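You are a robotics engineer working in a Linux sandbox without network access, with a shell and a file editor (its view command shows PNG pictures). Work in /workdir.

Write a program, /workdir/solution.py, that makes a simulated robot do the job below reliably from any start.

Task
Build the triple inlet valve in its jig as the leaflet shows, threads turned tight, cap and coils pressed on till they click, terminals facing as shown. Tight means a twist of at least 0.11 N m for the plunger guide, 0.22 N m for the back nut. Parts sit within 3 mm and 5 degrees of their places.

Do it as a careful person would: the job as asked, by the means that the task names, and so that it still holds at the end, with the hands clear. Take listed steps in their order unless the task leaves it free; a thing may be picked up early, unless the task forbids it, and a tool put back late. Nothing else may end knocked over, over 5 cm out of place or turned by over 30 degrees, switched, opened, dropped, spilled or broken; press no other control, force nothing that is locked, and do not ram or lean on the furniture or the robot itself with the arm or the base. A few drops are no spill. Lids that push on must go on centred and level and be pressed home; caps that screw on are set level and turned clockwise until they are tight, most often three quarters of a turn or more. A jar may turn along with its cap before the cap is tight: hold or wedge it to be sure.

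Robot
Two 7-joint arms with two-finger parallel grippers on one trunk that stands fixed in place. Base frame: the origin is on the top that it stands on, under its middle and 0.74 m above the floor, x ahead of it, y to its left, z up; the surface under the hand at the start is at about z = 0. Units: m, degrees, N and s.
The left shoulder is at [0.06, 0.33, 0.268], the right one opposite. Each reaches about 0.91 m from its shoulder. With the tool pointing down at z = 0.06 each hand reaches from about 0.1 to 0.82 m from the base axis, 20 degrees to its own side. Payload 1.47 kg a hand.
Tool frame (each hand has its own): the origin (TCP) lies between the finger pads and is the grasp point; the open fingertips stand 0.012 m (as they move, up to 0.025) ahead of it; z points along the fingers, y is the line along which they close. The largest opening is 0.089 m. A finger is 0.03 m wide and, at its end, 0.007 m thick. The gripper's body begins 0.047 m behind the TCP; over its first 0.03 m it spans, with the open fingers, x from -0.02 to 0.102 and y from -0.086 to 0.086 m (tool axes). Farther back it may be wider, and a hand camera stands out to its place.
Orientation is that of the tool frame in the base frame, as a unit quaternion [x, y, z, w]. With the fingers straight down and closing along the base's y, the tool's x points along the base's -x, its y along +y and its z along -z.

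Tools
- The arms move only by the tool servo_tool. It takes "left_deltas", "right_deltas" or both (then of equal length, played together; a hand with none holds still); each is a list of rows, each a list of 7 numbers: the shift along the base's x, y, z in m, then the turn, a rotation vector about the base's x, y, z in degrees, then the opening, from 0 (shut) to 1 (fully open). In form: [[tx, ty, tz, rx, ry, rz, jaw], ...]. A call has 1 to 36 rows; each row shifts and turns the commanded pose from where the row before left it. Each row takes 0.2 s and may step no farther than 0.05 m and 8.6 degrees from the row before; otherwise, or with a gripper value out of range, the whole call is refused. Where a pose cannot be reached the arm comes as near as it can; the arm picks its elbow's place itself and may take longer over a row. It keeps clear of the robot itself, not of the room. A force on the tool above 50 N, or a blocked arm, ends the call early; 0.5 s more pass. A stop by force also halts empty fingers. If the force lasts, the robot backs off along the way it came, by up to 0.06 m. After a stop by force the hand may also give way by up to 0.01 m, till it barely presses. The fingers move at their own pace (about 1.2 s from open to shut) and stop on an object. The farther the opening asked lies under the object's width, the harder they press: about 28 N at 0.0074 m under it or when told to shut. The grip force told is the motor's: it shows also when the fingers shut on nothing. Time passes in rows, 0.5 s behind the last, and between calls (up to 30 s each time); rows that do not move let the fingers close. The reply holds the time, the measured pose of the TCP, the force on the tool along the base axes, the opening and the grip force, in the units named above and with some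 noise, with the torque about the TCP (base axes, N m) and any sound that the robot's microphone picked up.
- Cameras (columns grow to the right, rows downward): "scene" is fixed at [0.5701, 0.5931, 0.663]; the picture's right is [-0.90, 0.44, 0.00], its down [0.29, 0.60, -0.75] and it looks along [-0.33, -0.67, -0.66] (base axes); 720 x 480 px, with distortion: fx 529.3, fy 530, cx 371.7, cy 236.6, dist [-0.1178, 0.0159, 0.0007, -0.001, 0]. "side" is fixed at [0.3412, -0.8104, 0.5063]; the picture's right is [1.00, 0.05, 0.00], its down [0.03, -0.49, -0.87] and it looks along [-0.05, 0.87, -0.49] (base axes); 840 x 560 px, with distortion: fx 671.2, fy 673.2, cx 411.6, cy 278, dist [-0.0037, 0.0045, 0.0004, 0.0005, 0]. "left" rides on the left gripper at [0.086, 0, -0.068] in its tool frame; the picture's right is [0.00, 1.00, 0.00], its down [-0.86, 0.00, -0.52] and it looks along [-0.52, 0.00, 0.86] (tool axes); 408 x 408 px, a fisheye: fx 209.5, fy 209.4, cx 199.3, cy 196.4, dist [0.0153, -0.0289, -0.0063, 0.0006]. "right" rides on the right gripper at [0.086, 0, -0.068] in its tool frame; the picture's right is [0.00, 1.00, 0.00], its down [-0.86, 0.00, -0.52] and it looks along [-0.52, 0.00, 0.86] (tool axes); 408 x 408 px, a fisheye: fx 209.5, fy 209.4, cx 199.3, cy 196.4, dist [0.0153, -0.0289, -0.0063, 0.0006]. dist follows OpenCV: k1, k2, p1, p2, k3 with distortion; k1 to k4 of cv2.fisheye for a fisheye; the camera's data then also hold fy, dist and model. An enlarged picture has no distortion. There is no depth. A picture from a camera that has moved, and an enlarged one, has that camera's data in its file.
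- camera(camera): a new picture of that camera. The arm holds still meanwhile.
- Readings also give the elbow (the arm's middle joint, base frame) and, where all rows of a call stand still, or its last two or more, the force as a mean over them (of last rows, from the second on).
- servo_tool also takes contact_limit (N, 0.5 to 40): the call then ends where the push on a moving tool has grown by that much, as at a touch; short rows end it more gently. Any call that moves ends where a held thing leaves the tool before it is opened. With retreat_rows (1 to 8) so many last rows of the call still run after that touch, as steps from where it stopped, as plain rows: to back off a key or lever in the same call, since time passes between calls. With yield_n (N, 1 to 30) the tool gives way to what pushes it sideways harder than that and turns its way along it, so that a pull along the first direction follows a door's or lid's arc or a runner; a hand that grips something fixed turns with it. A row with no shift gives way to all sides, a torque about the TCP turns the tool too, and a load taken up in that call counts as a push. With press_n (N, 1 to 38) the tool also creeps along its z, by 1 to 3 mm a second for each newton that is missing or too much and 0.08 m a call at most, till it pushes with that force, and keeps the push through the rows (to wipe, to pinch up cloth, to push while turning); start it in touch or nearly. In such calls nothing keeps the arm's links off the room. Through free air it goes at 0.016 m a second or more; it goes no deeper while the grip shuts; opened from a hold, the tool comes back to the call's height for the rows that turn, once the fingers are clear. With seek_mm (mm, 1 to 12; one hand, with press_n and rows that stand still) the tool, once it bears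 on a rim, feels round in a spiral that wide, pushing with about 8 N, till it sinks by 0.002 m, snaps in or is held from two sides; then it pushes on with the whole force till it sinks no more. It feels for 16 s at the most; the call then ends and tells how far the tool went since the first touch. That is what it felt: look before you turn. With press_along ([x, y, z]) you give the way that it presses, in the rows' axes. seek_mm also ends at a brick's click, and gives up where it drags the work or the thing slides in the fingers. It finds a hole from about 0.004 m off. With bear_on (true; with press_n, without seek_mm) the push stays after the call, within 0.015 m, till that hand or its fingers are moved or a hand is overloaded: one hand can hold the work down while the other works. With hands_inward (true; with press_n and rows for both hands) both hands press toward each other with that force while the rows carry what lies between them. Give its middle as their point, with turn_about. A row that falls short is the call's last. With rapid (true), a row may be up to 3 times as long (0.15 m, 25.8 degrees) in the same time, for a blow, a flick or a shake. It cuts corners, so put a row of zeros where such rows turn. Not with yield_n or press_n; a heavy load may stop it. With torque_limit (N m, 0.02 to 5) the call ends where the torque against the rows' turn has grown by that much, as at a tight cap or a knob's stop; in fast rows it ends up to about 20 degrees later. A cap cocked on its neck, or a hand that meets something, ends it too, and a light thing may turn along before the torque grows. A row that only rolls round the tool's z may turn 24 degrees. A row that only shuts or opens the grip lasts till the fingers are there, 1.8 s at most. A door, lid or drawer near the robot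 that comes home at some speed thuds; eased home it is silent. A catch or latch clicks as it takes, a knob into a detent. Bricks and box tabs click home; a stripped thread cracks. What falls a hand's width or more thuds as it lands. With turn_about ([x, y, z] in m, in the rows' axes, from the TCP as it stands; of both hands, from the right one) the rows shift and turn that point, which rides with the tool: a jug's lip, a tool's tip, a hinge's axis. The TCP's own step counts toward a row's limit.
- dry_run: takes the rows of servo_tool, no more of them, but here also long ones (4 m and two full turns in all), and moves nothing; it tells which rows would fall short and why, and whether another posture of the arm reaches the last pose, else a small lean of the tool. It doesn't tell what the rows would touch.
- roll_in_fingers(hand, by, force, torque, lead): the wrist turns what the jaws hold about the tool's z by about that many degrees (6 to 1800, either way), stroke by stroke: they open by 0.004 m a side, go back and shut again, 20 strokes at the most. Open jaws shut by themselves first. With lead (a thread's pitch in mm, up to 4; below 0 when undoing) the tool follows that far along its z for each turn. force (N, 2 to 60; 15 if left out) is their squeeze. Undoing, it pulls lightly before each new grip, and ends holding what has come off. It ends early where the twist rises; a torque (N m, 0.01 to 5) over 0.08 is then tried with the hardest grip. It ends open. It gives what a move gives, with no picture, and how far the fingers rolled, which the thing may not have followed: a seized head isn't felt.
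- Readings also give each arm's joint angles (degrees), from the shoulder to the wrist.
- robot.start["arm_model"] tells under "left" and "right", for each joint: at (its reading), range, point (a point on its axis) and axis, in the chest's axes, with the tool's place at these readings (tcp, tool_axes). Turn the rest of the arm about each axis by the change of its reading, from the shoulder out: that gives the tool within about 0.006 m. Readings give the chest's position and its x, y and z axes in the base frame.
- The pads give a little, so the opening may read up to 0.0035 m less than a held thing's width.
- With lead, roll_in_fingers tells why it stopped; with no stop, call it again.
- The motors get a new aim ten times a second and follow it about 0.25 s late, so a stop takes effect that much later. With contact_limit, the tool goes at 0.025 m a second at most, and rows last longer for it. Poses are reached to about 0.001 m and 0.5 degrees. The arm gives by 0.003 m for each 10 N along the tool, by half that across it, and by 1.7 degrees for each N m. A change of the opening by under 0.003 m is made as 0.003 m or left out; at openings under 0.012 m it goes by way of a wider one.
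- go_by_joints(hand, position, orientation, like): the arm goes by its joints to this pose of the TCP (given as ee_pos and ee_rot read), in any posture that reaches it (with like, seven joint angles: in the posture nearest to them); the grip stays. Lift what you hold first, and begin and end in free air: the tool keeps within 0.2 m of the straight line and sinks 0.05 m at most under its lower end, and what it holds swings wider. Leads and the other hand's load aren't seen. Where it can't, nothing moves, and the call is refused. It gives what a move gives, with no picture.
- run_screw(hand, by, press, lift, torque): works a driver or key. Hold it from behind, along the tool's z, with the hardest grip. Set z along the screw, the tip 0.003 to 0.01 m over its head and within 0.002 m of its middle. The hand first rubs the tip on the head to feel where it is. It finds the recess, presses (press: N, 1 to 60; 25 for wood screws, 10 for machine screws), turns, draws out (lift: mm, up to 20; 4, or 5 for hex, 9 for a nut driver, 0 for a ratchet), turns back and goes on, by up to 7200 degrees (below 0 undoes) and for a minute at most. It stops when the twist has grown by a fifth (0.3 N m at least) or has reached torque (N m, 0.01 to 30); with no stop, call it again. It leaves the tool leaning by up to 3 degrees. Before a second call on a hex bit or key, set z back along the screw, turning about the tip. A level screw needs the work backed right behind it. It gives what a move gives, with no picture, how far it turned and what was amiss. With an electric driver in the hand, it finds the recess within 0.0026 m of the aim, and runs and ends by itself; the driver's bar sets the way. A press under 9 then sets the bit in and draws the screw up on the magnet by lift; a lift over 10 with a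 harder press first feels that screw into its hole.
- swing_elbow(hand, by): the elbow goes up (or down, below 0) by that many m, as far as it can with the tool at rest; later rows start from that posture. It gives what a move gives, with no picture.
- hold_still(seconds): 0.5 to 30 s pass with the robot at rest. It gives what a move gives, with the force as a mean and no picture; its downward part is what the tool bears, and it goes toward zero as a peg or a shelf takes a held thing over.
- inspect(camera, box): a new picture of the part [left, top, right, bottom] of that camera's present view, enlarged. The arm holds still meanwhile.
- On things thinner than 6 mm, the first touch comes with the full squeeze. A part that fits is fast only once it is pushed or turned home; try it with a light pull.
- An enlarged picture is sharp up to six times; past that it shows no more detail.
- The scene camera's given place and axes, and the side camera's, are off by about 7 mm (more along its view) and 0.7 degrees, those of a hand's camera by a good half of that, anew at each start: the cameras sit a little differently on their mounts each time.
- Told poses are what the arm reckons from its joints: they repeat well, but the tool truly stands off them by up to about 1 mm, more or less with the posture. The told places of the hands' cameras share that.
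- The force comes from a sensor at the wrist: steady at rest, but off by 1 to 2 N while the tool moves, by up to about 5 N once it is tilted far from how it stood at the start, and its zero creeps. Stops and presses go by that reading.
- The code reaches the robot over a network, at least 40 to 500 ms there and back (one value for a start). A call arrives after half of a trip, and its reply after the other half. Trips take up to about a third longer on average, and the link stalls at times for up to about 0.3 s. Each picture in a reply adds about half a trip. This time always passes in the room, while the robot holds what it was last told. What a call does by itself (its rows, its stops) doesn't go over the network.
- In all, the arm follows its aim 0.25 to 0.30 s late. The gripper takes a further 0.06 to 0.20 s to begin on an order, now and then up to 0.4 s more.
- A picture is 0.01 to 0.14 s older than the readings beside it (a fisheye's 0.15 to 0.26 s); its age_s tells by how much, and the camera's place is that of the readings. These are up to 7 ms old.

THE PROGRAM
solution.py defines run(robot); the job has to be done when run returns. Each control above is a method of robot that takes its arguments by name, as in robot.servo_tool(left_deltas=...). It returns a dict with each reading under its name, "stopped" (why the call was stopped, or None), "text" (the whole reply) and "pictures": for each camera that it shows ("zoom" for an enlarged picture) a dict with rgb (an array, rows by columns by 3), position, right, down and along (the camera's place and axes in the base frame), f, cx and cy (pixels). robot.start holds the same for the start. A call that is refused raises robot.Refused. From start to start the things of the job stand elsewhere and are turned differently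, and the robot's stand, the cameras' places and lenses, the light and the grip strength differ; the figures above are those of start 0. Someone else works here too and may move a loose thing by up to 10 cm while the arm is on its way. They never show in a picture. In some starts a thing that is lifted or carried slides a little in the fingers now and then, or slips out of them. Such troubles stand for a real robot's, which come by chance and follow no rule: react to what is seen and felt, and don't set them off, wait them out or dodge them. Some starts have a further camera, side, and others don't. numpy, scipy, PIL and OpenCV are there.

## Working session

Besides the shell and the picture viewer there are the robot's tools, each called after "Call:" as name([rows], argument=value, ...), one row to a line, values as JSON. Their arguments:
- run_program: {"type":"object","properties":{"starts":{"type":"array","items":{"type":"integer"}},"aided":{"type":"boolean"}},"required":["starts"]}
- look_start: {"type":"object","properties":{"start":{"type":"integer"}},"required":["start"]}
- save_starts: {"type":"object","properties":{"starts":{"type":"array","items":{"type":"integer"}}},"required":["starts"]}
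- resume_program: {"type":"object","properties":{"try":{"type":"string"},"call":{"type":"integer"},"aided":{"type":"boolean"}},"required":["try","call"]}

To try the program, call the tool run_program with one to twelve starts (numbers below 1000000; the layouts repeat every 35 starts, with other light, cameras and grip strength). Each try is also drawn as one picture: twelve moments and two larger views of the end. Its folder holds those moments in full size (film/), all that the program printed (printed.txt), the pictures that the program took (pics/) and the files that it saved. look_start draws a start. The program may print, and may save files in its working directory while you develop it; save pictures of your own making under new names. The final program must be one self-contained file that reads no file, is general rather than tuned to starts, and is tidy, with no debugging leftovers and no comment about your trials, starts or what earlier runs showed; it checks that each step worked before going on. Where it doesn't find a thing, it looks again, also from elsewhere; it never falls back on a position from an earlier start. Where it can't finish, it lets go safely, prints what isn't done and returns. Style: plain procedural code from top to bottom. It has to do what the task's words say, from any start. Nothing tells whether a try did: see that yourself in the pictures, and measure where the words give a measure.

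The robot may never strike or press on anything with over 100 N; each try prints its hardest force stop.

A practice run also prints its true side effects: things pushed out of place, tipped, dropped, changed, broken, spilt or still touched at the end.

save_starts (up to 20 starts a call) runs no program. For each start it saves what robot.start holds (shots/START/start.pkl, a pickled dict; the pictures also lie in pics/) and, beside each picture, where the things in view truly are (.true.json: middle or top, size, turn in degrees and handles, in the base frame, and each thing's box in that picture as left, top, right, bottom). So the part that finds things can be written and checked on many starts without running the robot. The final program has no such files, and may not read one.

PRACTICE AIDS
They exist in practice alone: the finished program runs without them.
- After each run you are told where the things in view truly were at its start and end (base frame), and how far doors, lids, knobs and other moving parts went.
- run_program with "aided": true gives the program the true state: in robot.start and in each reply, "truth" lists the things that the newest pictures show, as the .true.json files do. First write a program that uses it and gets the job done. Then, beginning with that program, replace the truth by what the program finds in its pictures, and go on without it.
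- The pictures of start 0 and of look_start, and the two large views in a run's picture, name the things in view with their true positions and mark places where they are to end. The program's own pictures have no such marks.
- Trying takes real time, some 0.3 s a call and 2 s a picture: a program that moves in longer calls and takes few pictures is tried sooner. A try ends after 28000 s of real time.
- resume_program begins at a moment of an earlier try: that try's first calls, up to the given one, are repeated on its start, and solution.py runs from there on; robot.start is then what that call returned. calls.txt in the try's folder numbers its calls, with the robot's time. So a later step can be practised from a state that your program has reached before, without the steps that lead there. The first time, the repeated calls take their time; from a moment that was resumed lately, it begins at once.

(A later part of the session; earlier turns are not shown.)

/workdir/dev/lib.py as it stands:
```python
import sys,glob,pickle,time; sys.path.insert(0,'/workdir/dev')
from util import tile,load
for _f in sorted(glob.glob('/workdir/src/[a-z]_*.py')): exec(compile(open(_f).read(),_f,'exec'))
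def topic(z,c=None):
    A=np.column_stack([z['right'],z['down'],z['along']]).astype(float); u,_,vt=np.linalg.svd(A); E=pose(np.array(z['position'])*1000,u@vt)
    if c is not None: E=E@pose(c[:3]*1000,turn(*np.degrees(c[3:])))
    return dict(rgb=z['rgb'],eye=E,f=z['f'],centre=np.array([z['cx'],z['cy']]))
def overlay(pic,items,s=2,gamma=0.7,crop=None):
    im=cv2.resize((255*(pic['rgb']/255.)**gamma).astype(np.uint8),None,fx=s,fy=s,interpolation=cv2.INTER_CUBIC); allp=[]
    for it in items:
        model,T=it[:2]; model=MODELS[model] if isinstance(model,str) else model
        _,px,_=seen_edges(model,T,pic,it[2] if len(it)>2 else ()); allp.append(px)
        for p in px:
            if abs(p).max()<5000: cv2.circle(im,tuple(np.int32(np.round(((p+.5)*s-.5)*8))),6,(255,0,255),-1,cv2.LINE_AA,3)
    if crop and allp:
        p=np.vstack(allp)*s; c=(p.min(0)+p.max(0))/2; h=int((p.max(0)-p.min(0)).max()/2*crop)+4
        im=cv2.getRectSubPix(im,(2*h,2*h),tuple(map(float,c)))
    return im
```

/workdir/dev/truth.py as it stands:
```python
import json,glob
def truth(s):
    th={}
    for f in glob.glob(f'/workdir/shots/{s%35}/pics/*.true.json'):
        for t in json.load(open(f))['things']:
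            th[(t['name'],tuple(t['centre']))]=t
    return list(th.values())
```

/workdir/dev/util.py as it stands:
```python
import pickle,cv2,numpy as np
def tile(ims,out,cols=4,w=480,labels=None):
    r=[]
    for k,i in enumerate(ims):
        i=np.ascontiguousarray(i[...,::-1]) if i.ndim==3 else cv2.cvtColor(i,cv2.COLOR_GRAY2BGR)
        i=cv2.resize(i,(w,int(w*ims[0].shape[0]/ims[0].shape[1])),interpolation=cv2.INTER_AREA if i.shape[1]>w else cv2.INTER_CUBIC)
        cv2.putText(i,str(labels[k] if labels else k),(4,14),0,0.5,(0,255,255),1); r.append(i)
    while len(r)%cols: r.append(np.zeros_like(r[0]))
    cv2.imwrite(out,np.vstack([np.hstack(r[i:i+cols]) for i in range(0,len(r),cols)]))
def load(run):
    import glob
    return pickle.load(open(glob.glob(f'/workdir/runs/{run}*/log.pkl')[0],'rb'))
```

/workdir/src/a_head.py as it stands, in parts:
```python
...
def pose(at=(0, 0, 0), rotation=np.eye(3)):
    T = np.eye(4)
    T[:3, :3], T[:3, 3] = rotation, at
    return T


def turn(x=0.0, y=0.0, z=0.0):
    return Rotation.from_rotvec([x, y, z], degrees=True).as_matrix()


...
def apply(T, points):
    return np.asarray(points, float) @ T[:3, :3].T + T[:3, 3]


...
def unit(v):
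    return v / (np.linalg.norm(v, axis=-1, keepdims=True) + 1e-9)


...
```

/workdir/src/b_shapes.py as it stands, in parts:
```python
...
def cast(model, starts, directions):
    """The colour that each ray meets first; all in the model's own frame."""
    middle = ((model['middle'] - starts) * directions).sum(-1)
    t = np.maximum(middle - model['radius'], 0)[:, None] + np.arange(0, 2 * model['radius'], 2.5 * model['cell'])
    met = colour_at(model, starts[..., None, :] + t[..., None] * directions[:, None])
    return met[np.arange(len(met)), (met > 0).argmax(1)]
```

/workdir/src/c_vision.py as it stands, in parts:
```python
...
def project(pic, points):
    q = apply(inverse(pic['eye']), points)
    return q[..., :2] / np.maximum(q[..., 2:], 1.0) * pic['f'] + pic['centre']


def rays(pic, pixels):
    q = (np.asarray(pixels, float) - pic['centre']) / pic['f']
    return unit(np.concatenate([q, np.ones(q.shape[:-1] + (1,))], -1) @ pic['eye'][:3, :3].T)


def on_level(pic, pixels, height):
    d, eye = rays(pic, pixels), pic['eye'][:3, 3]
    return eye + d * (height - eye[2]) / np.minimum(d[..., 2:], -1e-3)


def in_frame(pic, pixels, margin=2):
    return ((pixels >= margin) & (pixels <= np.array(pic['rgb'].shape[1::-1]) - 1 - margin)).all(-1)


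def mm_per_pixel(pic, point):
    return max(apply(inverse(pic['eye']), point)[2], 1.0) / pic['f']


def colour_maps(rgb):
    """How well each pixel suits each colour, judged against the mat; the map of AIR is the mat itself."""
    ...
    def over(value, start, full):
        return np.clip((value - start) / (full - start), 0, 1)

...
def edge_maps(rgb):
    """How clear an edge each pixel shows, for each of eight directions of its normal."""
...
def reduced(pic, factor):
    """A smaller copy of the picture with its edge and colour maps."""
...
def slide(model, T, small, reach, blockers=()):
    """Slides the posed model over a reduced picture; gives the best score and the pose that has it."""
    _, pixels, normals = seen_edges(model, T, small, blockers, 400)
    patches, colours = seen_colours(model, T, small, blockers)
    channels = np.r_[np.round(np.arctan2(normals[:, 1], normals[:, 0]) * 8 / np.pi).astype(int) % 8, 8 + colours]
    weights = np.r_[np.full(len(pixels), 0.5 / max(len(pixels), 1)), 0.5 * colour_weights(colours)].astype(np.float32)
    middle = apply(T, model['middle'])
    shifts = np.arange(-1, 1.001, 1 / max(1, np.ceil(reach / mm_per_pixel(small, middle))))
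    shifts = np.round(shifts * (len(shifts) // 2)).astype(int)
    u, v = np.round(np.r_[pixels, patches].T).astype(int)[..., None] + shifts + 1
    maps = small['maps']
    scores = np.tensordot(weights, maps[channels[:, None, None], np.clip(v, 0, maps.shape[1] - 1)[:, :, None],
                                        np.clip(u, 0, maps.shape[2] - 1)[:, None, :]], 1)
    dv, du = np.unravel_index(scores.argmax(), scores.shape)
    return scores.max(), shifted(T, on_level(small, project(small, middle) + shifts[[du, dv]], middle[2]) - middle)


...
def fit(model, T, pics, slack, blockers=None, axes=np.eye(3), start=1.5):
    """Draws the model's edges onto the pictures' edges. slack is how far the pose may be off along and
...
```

View /workdir/dev/a.png

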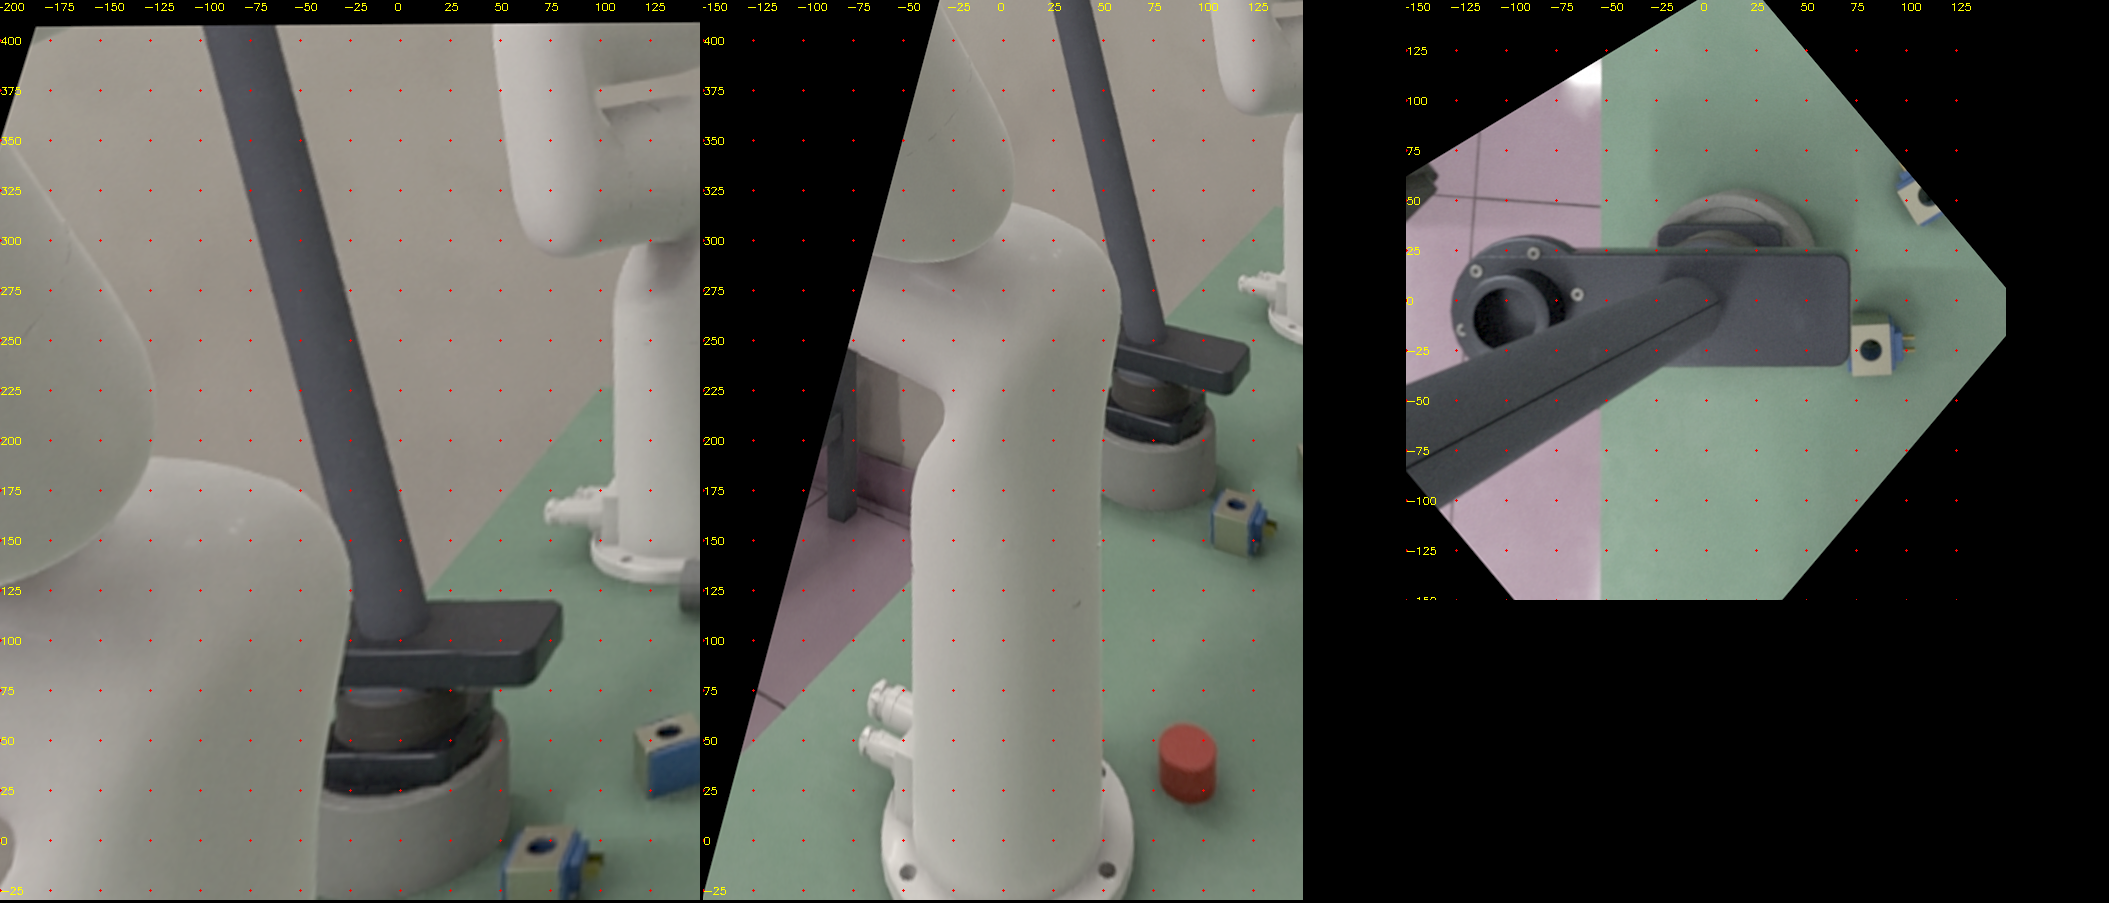

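```bash
cd /workdir; cat > src/d_search.py <<'E'

# ---------------------------------------------------------------- searching the table

SIDE, BACK = (1, 0, 0), (0, 0, -1)
# colour: what gives it away; half: half its width in a picture; spin: the yaw after which it looks the same
# upright (0 if round); rests: which of its own directions can point up when it lies about.
LOOKS = {
    'jig': dict(colour=GREY, half=(40, 90), spin=360, rests=[UP]),
    'body': dict(colour=LIGHT, half=(9, 26), spin=360, rests=[UP]),
    'stand': dict(colour=DARK, half=(13, 25), spin=180, rests=[UP]),
    'bracket': dict(colour=BRASS, half=(4, 24), spin=180, rests=[UP, BACK, SIDE]),
    'coil': dict(colour=BLUE, half=(9, 24), spin=360, rests=[UP, BACK, (-1, 0, 0), (0, 1, 0), (0, -1, 0)]),
    'cap': dict(colour=RED, half=(8, 21), spin=0, rests=[UP, BACK, SIDE]),
    'nut': dict(colour=DARK, half=(2, 23), spin=0, rests=[UP, SIDE]),
    'guide': dict(colour=GREY, half=(7, 20), spin=0, rests=[UP, SIDE, (0.96, 0, -0.28)]),
    'limiter': dict(colour=GREEN, half=(5, 14), spin=0, rests=[UP, SIDE]),
    'filter': dict(colour=LIGHT, half=(5, 14), spin=180, rests=[UP, SIDE, (0, 1, 0), (0.7, 0.7, 0), (0.7, -0.7, 0)]),
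    'diaphragm': dict(colour=DARK, half=(4, 13), spin=0, rests=[UP, BACK, SIDE, (0.96, 0, -0.28)]),
    'plunger': dict(colour=GREY, half=(0.8, 6.5), spin=0, rests=[UP, SIDE]),
}
COUNT = dict(jig=1, stand=1, body=1, bracket=1, nut=1, limiter=1, filter=1, cap=1, diaphragm=3, plunger=3, guide=3, coil=3)
LIKELY = 0.56


def middle_of(thing):
    return apply(thing['pose'], MODELS[thing['kind']]['middle'])


def resting(kind, rotation, over, floor):
    """The pose of a thing so turned, with its middle over a point and its lowest point on the floor."""
    at = np.r_[over[:2] - (rotation @ MODELS[kind]['middle'])[:2], floor - (MODELS[kind]['rough'] @ rotation[2]).min()]
    return pose(at, rotation)


def rest_turns(kind):
    step = np.clip(np.round(270 / MODELS[kind]['radius']), 5, 20)
    for up in LOOKS[kind]['rests']:
        tipped = Rotation.align_vectors([UP], [up])[0].as_matrix()
        for yaw in np.arange(0, (LOOKS[kind]['spin'] or 1) if abs(up[2]) == 1 else 360, step):
            yield turn(z=yaw) @ tipped


def small_for(kind, pic, point):
    """The picture at the scale that suits a search for this kind of thing."""
    factor = min(1.0, mm_per_pixel(pic, point) * 26 / MODELS[kind]['radius'])
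    key = round(2 * np.log2(factor))
    if key not in pic:
        pic[key] = reduced(pic, 2 ** (key / 2))
    return pic[key]


def locate(kind, pic, guesses, reach, blockers=(), slack=(3, 3, 0.5, 0, 0, 5), axes=np.eye(3)):
    """Looks for a thing within reach of any of the guessed poses; gives a score from 0 to 1 and its pose."""
    model = MODELS[kind]
    small = small_for(kind, pic, apply(guesses[0], model['middle']))
    best = (0.0, guesses[0])
    for rough, T in sorted((slide(model, T, small, reach, blockers) for T in guesses), key=lambda s: -s[0])[:3]:
        if rough > 0.3:
            T, share, _ = fit(model, T, [pic], slack, [blockers], axes, start=max(1.0, model['radius'] / 20))
            best = max(best, (0.75 * slide(model, T, small, 0, blockers)[0] + 0.25 * share, T), key=lambda s: s[0])
    return best


def search(kind, pic, near, reach, floor=0.0, blockers=()):
    return locate(kind, pic, [resting(kind, R, near, floor) for R in rest_turns(kind)], reach, blockers)


def spots(pic):
    """The middles of the patches that are not mat, each with half its width and its share of every colour."""
    maps = colour_maps(pic['rgb'])
    gaps, count = ndimage.label(maps[AIR] > 0.5)
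    scale = mm_per_pixel(pic, on_level(pic, np.array(gaps.shape) / 2, 10))
    depth = ndimage.distance_transform_edt((gaps == 0) | (np.bincount(gaps.ravel())[gaps] * scale ** 2 < 700))
    depth, found = ndimage.gaussian_filter(depth, 1.0), []
    for v, u in zip(*np.nonzero((depth == ndimage.maximum_filter(depth, int(14 / scale))) & (depth > 1))):
        r = int(1.4 * depth[v, u] + 1)
        if in_frame(pic, np.array([u, v]), r):
            half = depth[v, u] * mm_per_pixel(pic, on_level(pic, (u, v), 10))
            found.append(((u, v), half, maps[:, v - r:v + r + 1, u - r:u + r + 1].mean((1, 2))))
    return found


def covers(thing, pic, pixel):
    back = inverse(thing['pose'])
    return cast(MODELS[thing['kind']], apply(back, pic['eye'][:3, 3]), rays(pic, [pixel]) @ thing['pose'][:3, :3])[0] != AIR


def add_finding(things, kind, score, T):
    """Keeps the better one where two findings claim the same place."""
    new = dict(kind=kind, score=score, pose=T)
    rivals = [t for t in things if norm((middle_of(t) - middle_of(new))[:2])
              < (0.9 if t['kind'] == kind else 0.5) * max(min(MODELS[k]['radius'] for k in (kind, t['kind'])), 16)
              and (t['kind'] in ('jig', 'stand')) == (kind in ('jig', 'stand'))]
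    if score > LIKELY and all(t['score'] < score for t in rivals):
        things[:] = [t for t in things if not any(t is r for r in rivals)] + [new]


def find_things(pics, kinds, things):
    """Adds to things whatever of these kinds the pictures show on the mat."""
    leads = []
    for pic in pics:
        for pixel, half, colours in spots(pic):
            at = on_level(pic, pixel, 10)
            if -130 < at[0] < 700 and abs(at[1]) < 750:
                leads.append((rays(pic, pixel)[2] + 0.3 * norm(np.array(pixel) / 204 - 1), pic, pixel, half, colours))
    leads.sort(key=lambda lead: lead[0])
    for kind in kinds:
        look, model, tried = LOOKS[kind], MODELS[kind], []
        for _, pic, pixel, half, colours in leads:
            at = on_level(pic, pixel, model['middle'][2])
            if (pic['wide'] == (model['radius'] > 50) and look['half'][0] < half < look['half'][1]
                    and colours[look['colour']] > 0.04 and sum(norm(at - p) < 12 for p in tried) < 3
                    and not any(covers(t, pic, pixel) for t in things if t['score'] > 0.7)):
                tried.append(at)
                add_finding(things, kind, *search(kind, pic, at, max(8, 0.7 * model['radius'])))

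E
python3 - <<'E'
s=open('/workdir/src/c_vision.py').read()
s=s.replace("""    shifts = np.arange(-1, 1.001, 1 / max(1, np.ceil(reach / mm_per_pixel(small, middle))))
    shifts = np.round(shifts * (len(shifts) // 2)).astype(int)
""","""    span = int(np.ceil(reach / mm_per_pixel(small, middle)))
    shifts = np.arange(-span, span + 1)
""")
open('/workdir/src/c_vision.py','w').write(s)
E
cat > dev/t4.py <<'E'
exec(open('/workdir/dev/lib.py').read())
import truth
st=int(sys.argv[1]); L=load(f'010_start{st}'); P=[dict(topic(z),wide=False) for z in L]
things=[]; 
for k in ('bracket','coil','cap','nut','guide','limiter','filter','diaphragm','plunger'):
    t=time.time(); find_things(P,[k],things); print(k,round(time.time()-t,1),end='; ')
print()
for t in things:
    m=middle_of(t); d=min(((norm(np.array(q['centre'][:2])*1000-m[:2]),q['name']) for q in truth.truth(st)))
    print(t['kind'],round(float(t['score']),2),m.round(0),round(t['pose'][2,2],2),'|',round(d[0]),d[1] if d[0]<20 else '')
E
python3 dev/t4.py 12 > /tmp/o12 & python3 dev/t4.py 27; wait; cat /tmp/o12
```

```text
bracket 11.3; coil 23.8; cap 3.7; nut 43.1; guide 107.4; limiter 3.7; filter 32.0; diaphragm 5.2; plunger 3.0; 
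bracket 0.85 [206. -17.   4.] 1.0 | 6 valve bracket
coil 0.73 [121. -61.  13.] 1.0 | 9 valve coil
coil 0.73 [120.  21.  13.] 1.0 | 7 valve coil
coil 0.73 [ 299. -210.   13.] 1.0 | 8 valve coil
cap 0.83 [ 121. -139.   10.] 1.0 | 81 
nut 0.85 [ 273. -101.    4.] 1.0 | 85 
guide 0.69 [219. 124.  23.] 1.0 | 54 
guide 0.72 [167. 303.  15.] 0.0 | 4 plunger guide
guide 0.77 [400. 372.  15.] 0.0 | 5 plunger guide
guide 0.57 [134. 141.  12.] -0.28 | 54 
guide 0.68 [384. 554.  15.] 0.0 | 5 plunger guide
limiter 0.75 [303. -29.   5.] 1.0 | 9 flow limiter
limiter 0.71 [319. -27.   6.] 1.0 | 8 flow limiter
filter 0.61 [203. 132.   9.] 0.0 | 39 
filter 0.86 [405.  -0.  11.] 1.0 | 5 basket filter
diaphragm 0.79 [336.  12.   6.] 1.0 | 10 valve diaphragm
diaphragm 0.84 [422. 481.   6.] 1.0 | 6 valve diaphragm
diaphragm 0.75 [ 96. 468.   6.] 1.0 | 8 valve diaphragm
diaphragm 0.76 [352.  14.   7.] 1.0 | 7 valve diaphragm
diaphragm 0.61 [400. -12.   7.] -1.0 | 8 basket filter
plunger 0.66 [399. 237.  15.] 1.0 | 5 valve plunger
bracket 5.1; coil 33.9; cap 3.6; nut 53.7; guide 82.8; limiter 3.3; filter 28.7; diaphragm 8.2; plunger 9.2; 
bracket 0.79 [ 446. -341.    5.] 1.0 | 3 valve bracket
coil 0.67 [ 361. -458.   13.] 1.0 | 5 valve coil
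coil 0.67 [ 153. -547.   13.] 1.0 | 1 valve coil
coil 0.69 [ 200. -379.   13.] -1.0 | 6 valve coil
cap 0.73 [ 479. -501.   10.] 1.0 | 130 
nut 0.72 [ 477. -241.   19.] 0.0 | 10 back nut
guide 0.6 [ 276. -219.   24.] 1.0 | 61 
guide 0.72 [265. -38.  15.] 0.0 | 1 plunger guide
guide 0.66 [222. 216.  15.] 0.0 | 3 plunger guide
guide 0.69 [128. -31.  15.] 0.0 | 3 plunger guide
guide 0.58 [ 219. -280.   13.] -0.28 | 33 
limiter 0.71 [ 202. -534.    6.] 1.0 | 1 flow limiter
filter 0.71 [ 260. -360.   12.] 1.0 | 2 basket filter
diaphragm 0.76 [364. 110.   7.] 1.0 | 3 valve diaphragm
diaphragm 0.76 [369.  29.   7.] 1.0 | 4 valve diaphragm
diaphragm 0.72 [  73. -209.    7.] 1.0 | 1 valve diaphragm
plunger 0.58 [ 301. -104.   15.] 1.0 | 3 valve plunger
plunger 0.61 [133. 154.  15.] 1.0 | 111 
plunger 0.63 [187. -99.  15.] 1.0 | 6 valve plunger
```

```bash
cd /workdir; cat > dev/t5.py <<'E'
exec(open('/workdir/dev/lib.py').read())
ims=[]
for st,kind,at in ((12,'nut',(477,-245,5)),(12,'coil',(200,-379,13)),(12,'plunger',(301,-104,5)),(12,'plunger',(133,154,15)),(27,'plunger',None),(27,'guide',(167,303,15))):
    P=[dict(topic(z),wide=False) for z in load(f'010_start{st}')]
    if at is None:
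        import truth; c=[np.array(t['centre'])*1000 for t in truth.truth(st) if 'plunger' in t['name'] and 'guide' not in t['name']]; print(c); at=max(c,key=lambda q:q[2])
    at=np.array(at,float); P=[p for p in P if in_frame(p,project(p,at),50)]; p=min(P,key=lambda p:unit(at-p['eye'][:3,3])[2])
    t=time.time(); sc,T=search(kind,p,at,12); print(kind,sc,T[2,2],time.time()-t, locate(kind,p,[resting(kind,turn(z=a),at,0) for a in range(0,360 if kind=='coil' else 1,10)],12)[0])
    u,v=project(p,at); cr=lambda im:cv2.getRectSubPix(np.ascontiguousarray(im),(110,110),(float(u),float(v)))
    m=colour_maps(p['rgb']); e=edge_maps(p['rgb']).max(0)
    ims+=[cr(p['rgb']),cv2.getRectSubPix(overlay(p,[(kind,T)],s=3),(330,330),(float(u*3),float(v*3)))]+[cr((x*255).astype(np.uint8)) for x in (m[AIR],m[DARK],m[GREY],m[LIGHT],e)]
tile([np.dstack([i]*3) if i.ndim==2 else i for i in ims],'dev/a.png',cols=7,w=230)
E
python3 dev/t5.py
```

```text
nut 0.6164054497080533 0.9999999999999994 0.2956540584564209 0.6164054497080533
coil 0.637011638945203 0.9999999999999998 1.0270287990570068 0.637011638945203
plunger 0.5242170224938837 2.2204460492503123e-16 0.2780773639678955 0.46587184694709094
plunger 0.5392828730307585 0.9999999999999993 0.2756187915802002 0.5392828730307585
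[array([324., 194.,  21.]), array([397., 232.,  15.]), array([343., 170.,  21.])]
plunger 0.5470750095769118 0.9999999999999994 0.245436429977417 0.5470750095769118
guide 0.7236838671154452 2.2204460492503118e-16 0.5063316822052002 0.4727715926560605
```

View /workdir/dev/a.png

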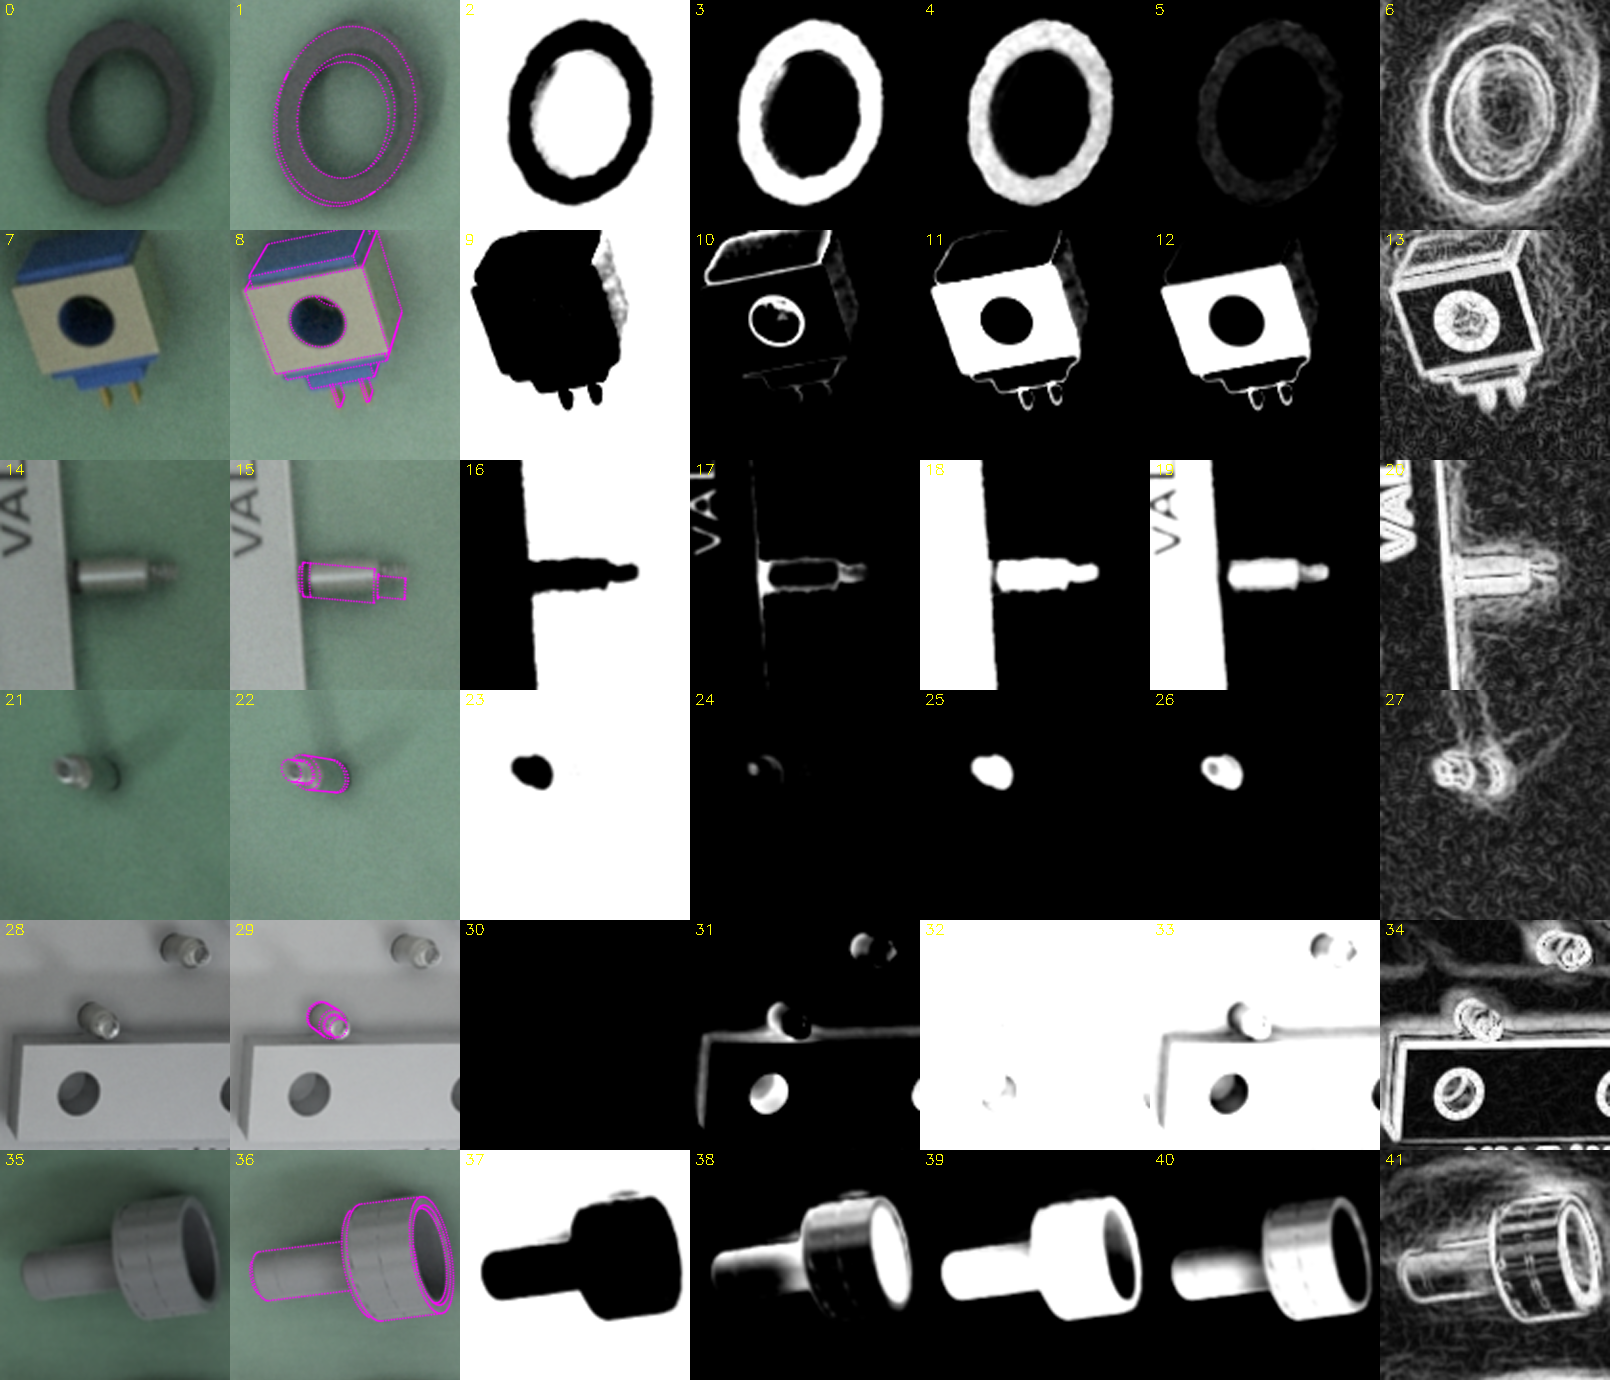

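```bash
cd /workdir; ls; wc -l src/*; cat dev/build.sh; cat src/a_head.py src/b_shapes.py
```

```text
dev
pics
runs
shots
solution.py
src
start0
   50 src/a_head.py
  139 src/b_shapes.py
  192 src/c_vision.py
  149 src/d_search.py
  138 src/e_map.py
  152 src/f_arm.py
   55 src/g_survey.py
   20 src/z_run.py
  895 total
cd /workdir; cat src/[a-z]_*.py "$@" > solution.py; python3 -c "import ast;ast.parse(open('solution.py').read())"; wc -l solution.py
"""Builds the triple inlet valve in its jig, with the two hand cameras as the only eyes.

Lengths are in mm and angles in degrees; a pose is a 4 x 4 matrix in the base frame.
"""
import cv2
import numpy as np
from scipy import ndimage
from scipy.optimize import least_squares
from scipy.spatial.transform import Rotation


# ---------------------------------------------------------------- poses

def pose(at=(0, 0, 0), rotation=np.eye(3)):
    T = np.eye(4)
    T[:3, :3], T[:3, 3] = rotation, at
    return T


def turn(x=0.0, y=0.0, z=0.0):
    return Rotation.from_rotvec([x, y, z], degrees=True).as_matrix()


def turn_of(rotation):
    return Rotation.from_matrix(rotation[:3, :3]).as_rotvec(degrees=True)


def apply(T, points):
    return np.asarray(points, float) @ T[:3, :3].T + T[:3, 3]


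def shifted(T, by):
    return pose(T[:3, 3] + by, T[:3, :3])


def yaw_of(T):
    return np.degrees(np.arctan2(T[1, 0], T[0, 0]))


def wrap(angle):
    return (angle + 180) % 360 - 180


def unit(v):
    return v / (np.linalg.norm(v, axis=-1, keepdims=True) + 1e-9)


inverse, norm = np.linalg.inv, np.linalg.norm
UP = np.array([0.0, 0.0, 1.0])


# ---------------------------------------------------------------- shapes of the things

AIR, DARK, GREY, LIGHT, RED, GREEN, BLUE, BRASS, METAL = range(9)


def lathe(colour, outline, x=0.0, y=0.0):
    """A turned solid: its closed outline as (height, radius), running up the outside."""
    return dict(colour=colour, outline=np.array(outline, float), axis=np.array([x, y, 0.0]))


def rod(colour, z0, z1, r, x=0.0, y=0.0):
    return lathe(colour, [(z0, 0), (z0, r), (z1, r), (z1, 0)], x, y)


def block(colour, xs, ys, zs):
    return dict(colour=colour, low=np.array([xs[0], ys[0], zs[0]], float),
                high=np.array([xs[1], ys[1], zs[1]], float))


CUPS = (-50.0, 0.0, 50.0)
INLET = 55.0
CUP_OUTLINE = [(0, 0), (0, 5), (1, 6), (22, 6), (22, 14.2), (23, 15.1), (34, 15.1), (34, 11.6), (41.9, 11.5),
               (41.8, 9.5), (36.2, 9.5), (36.2, 0)]
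NECK_OUTLINE = [(44, 9.4), (44, 12.8), (52.9, 12.5), (61.5, 12.6), (61.7, 9.45)]
SHAPES = {
    'jig': [block(GREY, (-39.7, 84.6), (-99.6, 99.6), (0, 5.7)), block(GREY, (-14.1, 14.1), (-68, 68), (6, 30)),
            rod(GREY, 6, 30, 12, INLET), rod(AIR, 6, 29.2, 4.4, INLET), rod(AIR, 29.2, 30, 5.2, INLET)]
           + [rod(AIR, 7, 30, 6.3, 0, y) for y in CUPS],
    'stand': [block(DARK, (-18, 18), (-60, 60), (0, 12))] + [rod(AIR, 2, 12, 4.5, 0, y) for y in (-40, 0, 40)],
    'body': [lathe(LIGHT, CUP_OUTLINE, 0, y) for y in CUPS] + [rod(DARK, 35.7, 36.5, 2.85, 0, y) for y in CUPS]
            + [block(LIGHT, (-6.9, 6.9), (-50, 50), (23.3, 33)), block(LIGHT, (0, INLET), (-7.9, 7.9), (23.3, 33)),
               block(LIGHT, (INLET - 14.9, INLET + 14.9), (-14.9, 14.9), (22.5, 44)), rod(LIGHT, 0, 22.5, 4, INLET),
               lathe(LIGHT, NECK_OUTLINE, INLET)],
    'bracket': [block(BRASS, (-17.95, 17.95), (-39.95, 39.95), (7, 9)), block(BRASS, (-18, -16.1), (-40, 40), (0, 7)),
                block(BRASS, (16.1, 18), (-40, 40), (0, 7)), rod(AIR, 7, 9, 13.6),
                rod(AIR, 7, 9, 2.5, 0, -31), rod(AIR, 7, 9, 2.5, 0, 31)],
    'nut': [lathe(DARK, [(0, 13), (0, 18.5), (8.8, 18.5), (8.8, 13)])],
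    'limiter': [lathe(GREEN, [(0, 0), (0, 8), (1, 9), (10, 9), (11, 8), (11, 0)]),
                rod(DARK, 10.5, 11.1, 4.5), rod(DARK, 0, 0.5, 4.5)],
    'filter': [lathe(LIGHT, [(0, 0), (0, 7.4), (2, 9), (14, 9), (14, 0)]),
               block(LIGHT, (-6.4, 6.4), (-1.5, 1.5), (14, 23))],
    'cap': [lathe(RED, [(0, 13), (0, 15.2), (18, 15.2), (19, 14.2), (19, 0), (17, 0), (17, 13)])],
    'diaphragm': [lathe(DARK, [(0, 0), (0, 8.2), (1.2, 9.05), (4.3, 9.05), (5.2, 8), (5.2, 0)]),
                  lathe(LIGHT, [(5.2, 0), (5.2, 6.5), (13, 6.5), (12.8, 4.3), (6.8, 4.3), (6.8, 0)])],
    'plunger': [lathe(METAL, [(0, 0), (0, 3), (1, 4), (21, 4), (22, 2.9), (22, 0)]), rod(DARK, 1, 3.1, 4),
                rod(METAL, 22, 29.6, 2.5)],
    'guide': [lathe(GREY, [(0, 13.1), (0, 15.3), (16.3, 15.4), (18, 14.5), (18, 6.45), (45.8, 6.5), (47, 5.2),
                           (47, 0), (44, 0), (44, 4.5), (16, 4.5), (16, 6.8), (9, 6.8), (9, 12.5), (0.8, 12.4)])],
    'coil': [block(BLUE, (-14.8, 14.8), (-13.7, 13.7), (2, 24.5)), block(METAL, (-12, 12), (-15.4, 15.4), (0, 26)),
             block(BLUE, (-19.4, -14.8), (-8.7, 8.7), (10, 22.9)), block(BRASS, (-27.5, -19.4), (-4.4, -3.6), (13.6, 20)),
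             block(BRASS, (-27.5, -19.4), (3.6, 4.4), (13.6, 20)), rod(AIR, 0, 26, 7.05)],
    'column': [rod(LIGHT, 0, 11, 64), rod(LIGHT, 0, 320, 48), block(LIGHT, (-110, 0), (-16, 16), (0, 70))],
    'mast': [rod(GREY, 0, 48, 51), block(DARK, (-35, 35), (-36, 36), (0, 88)),
             block(DARK, (-130, 73), (-28, 28), (88, 107))]
            + [block(DARK, (-45 - 20 * k, 15 - 20 * k), (-19, 19), (107 + 77 * k, 184 + 77 * k)) for k in range(5)],
    'finger': [block(DARK, (-15.5, 15.5), (0.4, 7), (-41, 0)), block(DARK, (-9, 9), (7, 13.5), (-55, -8)),
               block(DARK, (-15.5, 15.5), (3, 24), (-60, -38)), block(DARK, (-14, 14), (12, 50), (-80, -52))],
}


def edges_of_lathe(solid, step):
    """Rows of (point, normal of one face, normal of the other, is it a crease)."""
    outline, rows = solid['outline'], []
    sides = np.roll(outline, -1, 0) - outline
    faces = unit(np.c_[-sides[:, 1], sides[:, 0] * (-1 if solid['colour'] == AIR else 1)])

    def swept(zr, angles):
        return np.c_[zr[1] * np.cos(angles), zr[1] * np.sin(angles), np.full(len(angles), zr[0])]

    for k, corner in enumerate(outline):
        if corner[1] > 0:
            a = np.linspace(0, 2 * np.pi, max(20, int(6.3 * corner[1] / step)), endpoint=False)
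            rows.append(np.c_[swept(corner, a) + solid['axis'], swept(faces[k - 1], a), swept(faces[k], a),
                              np.ones(len(a))])
        if corner[1] > 0 and faces[k, 1] > 0.9 and sides[k, 0] > 1.5:
            a, count = np.radians(np.arange(0, 360, 6.0)), int(sides[k, 0] / step) + 1
            for t in (np.arange(count) + 0.5) / count:
                rows.append(np.c_[swept(corner + t * sides[k], a) + solid['axis'], swept(faces[k], a - np.pi / 60),
                                  swept(faces[k], a + np.pi / 60), np.zeros(len(a))])
    return np.vstack(rows)


def edges_of_block(solid, step):
    ends, rows = (solid['low'], solid['high']), []
    for along, b, c in ((0, 1, 2), (1, 2, 0), (2, 0, 1)):
        count = int((ends[1][along] - ends[0][along]) / step) + 1
        for i, j in ((0, 0), (0, 1), (1, 0), (1, 1)):
            row = np.zeros((count, 10))
            row[:, along] = np.interp(np.arange(count) + 0.5, [0, count], [ends[0][along], ends[1][along]])
            row[:, b], row[:, c], row[:, 3 + b], row[:, 6 + c], row[:, 9] = ends[i][b], ends[j][c], 2 * i - 1, 2 * j - 1, 1
            rows.append(row)
    return np.vstack(rows)


def make_model(solids):
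    """Edge points for fitting, a voxel grid of colours for casting rays, and surface points for clearances."""
    def edges(step):
        return np.vstack([(edges_of_lathe if 'outline' in s else edges_of_block)(s, step) for s in solids])

    rough = edges(3.0)[:, :3]
    low, high = rough.min(0), rough.max(0)
    cell = max(0.3, norm(high - low) / 250)
    rows = edges(max(0.8, norm(high - low) / 80))
    x, y, z = np.ix_(*[np.arange(a - 1.5 * cell, b + 2 * cell, cell) for a, b in zip(low, high)])
    grid = np.zeros((x.size, y.size, z.size), np.uint8)
    for s in solids:
        if 'outline' in s:
            section, zoom = np.zeros((800, 800), bool), 790 / s['outline'].max()
            cv2.fillPoly(section.view(np.uint8), [np.int32(s['outline'][:, ::-1] * zoom)], 1)
            r = np.hypot(x - s['axis'][0], y - s['axis'][1])
            inside = (z >= 0) & section[np.int32(np.clip(z * zoom, 0, 799)), np.int32(np.minimum(r * zoom, 799))]
        else:
            inside = ((x >= s['low'][0]) & (x <= s['high'][0]) & (y >= s['low'][1]) & (y <= s['high'][1])
                      & (z >= s['low'][2]) & (z <= s['high'][2]))
        grid[inside] = s['colour']
    middle, stride = (low + high) / 2, max(1, int(0.9 / cell))
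    filled = grid[::stride, ::stride, ::stride] > 0
    skin = np.argwhere(filled & ~ndimage.binary_erosion(filled)) * stride * cell + low - 1.5 * cell
    return dict(points=rows[:, :3], n1=rows[:, 3:6], n2=rows[:, 6:9], crease=rows[:, 9] > 0, grid=grid, cell=cell,
                corner=low - 2 * cell, middle=middle, radius=norm(rows[:, :3] - middle, axis=1).max(),
                rough=rough[::max(1, len(rough) // 600)], skin=skin)


MODELS = {kind: make_model(solids) for kind, solids in SHAPES.items()}


def colour_at(model, points):
    index = np.clip((points - model['corner']) / model['cell'], 0, np.array(model['grid'].shape) - 1).astype(int)
    return model['grid'][index[..., 0], index[..., 1], index[..., 2]]


def cast(model, starts, directions):
    """The colour that each ray meets first; all in the model's own frame."""
    middle = ((model['middle'] - starts) * directions).sum(-1)
    t = np.maximum(middle - model['radius'], 0)[:, None] + np.arange(0, 2 * model['radius'], 2.5 * model['cell'])
    met = colour_at(model, starts[..., None, :] + t[..., None] * directions[:, None])
    return met[np.arange(len(met)), (met > 0).argmax(1)]
```

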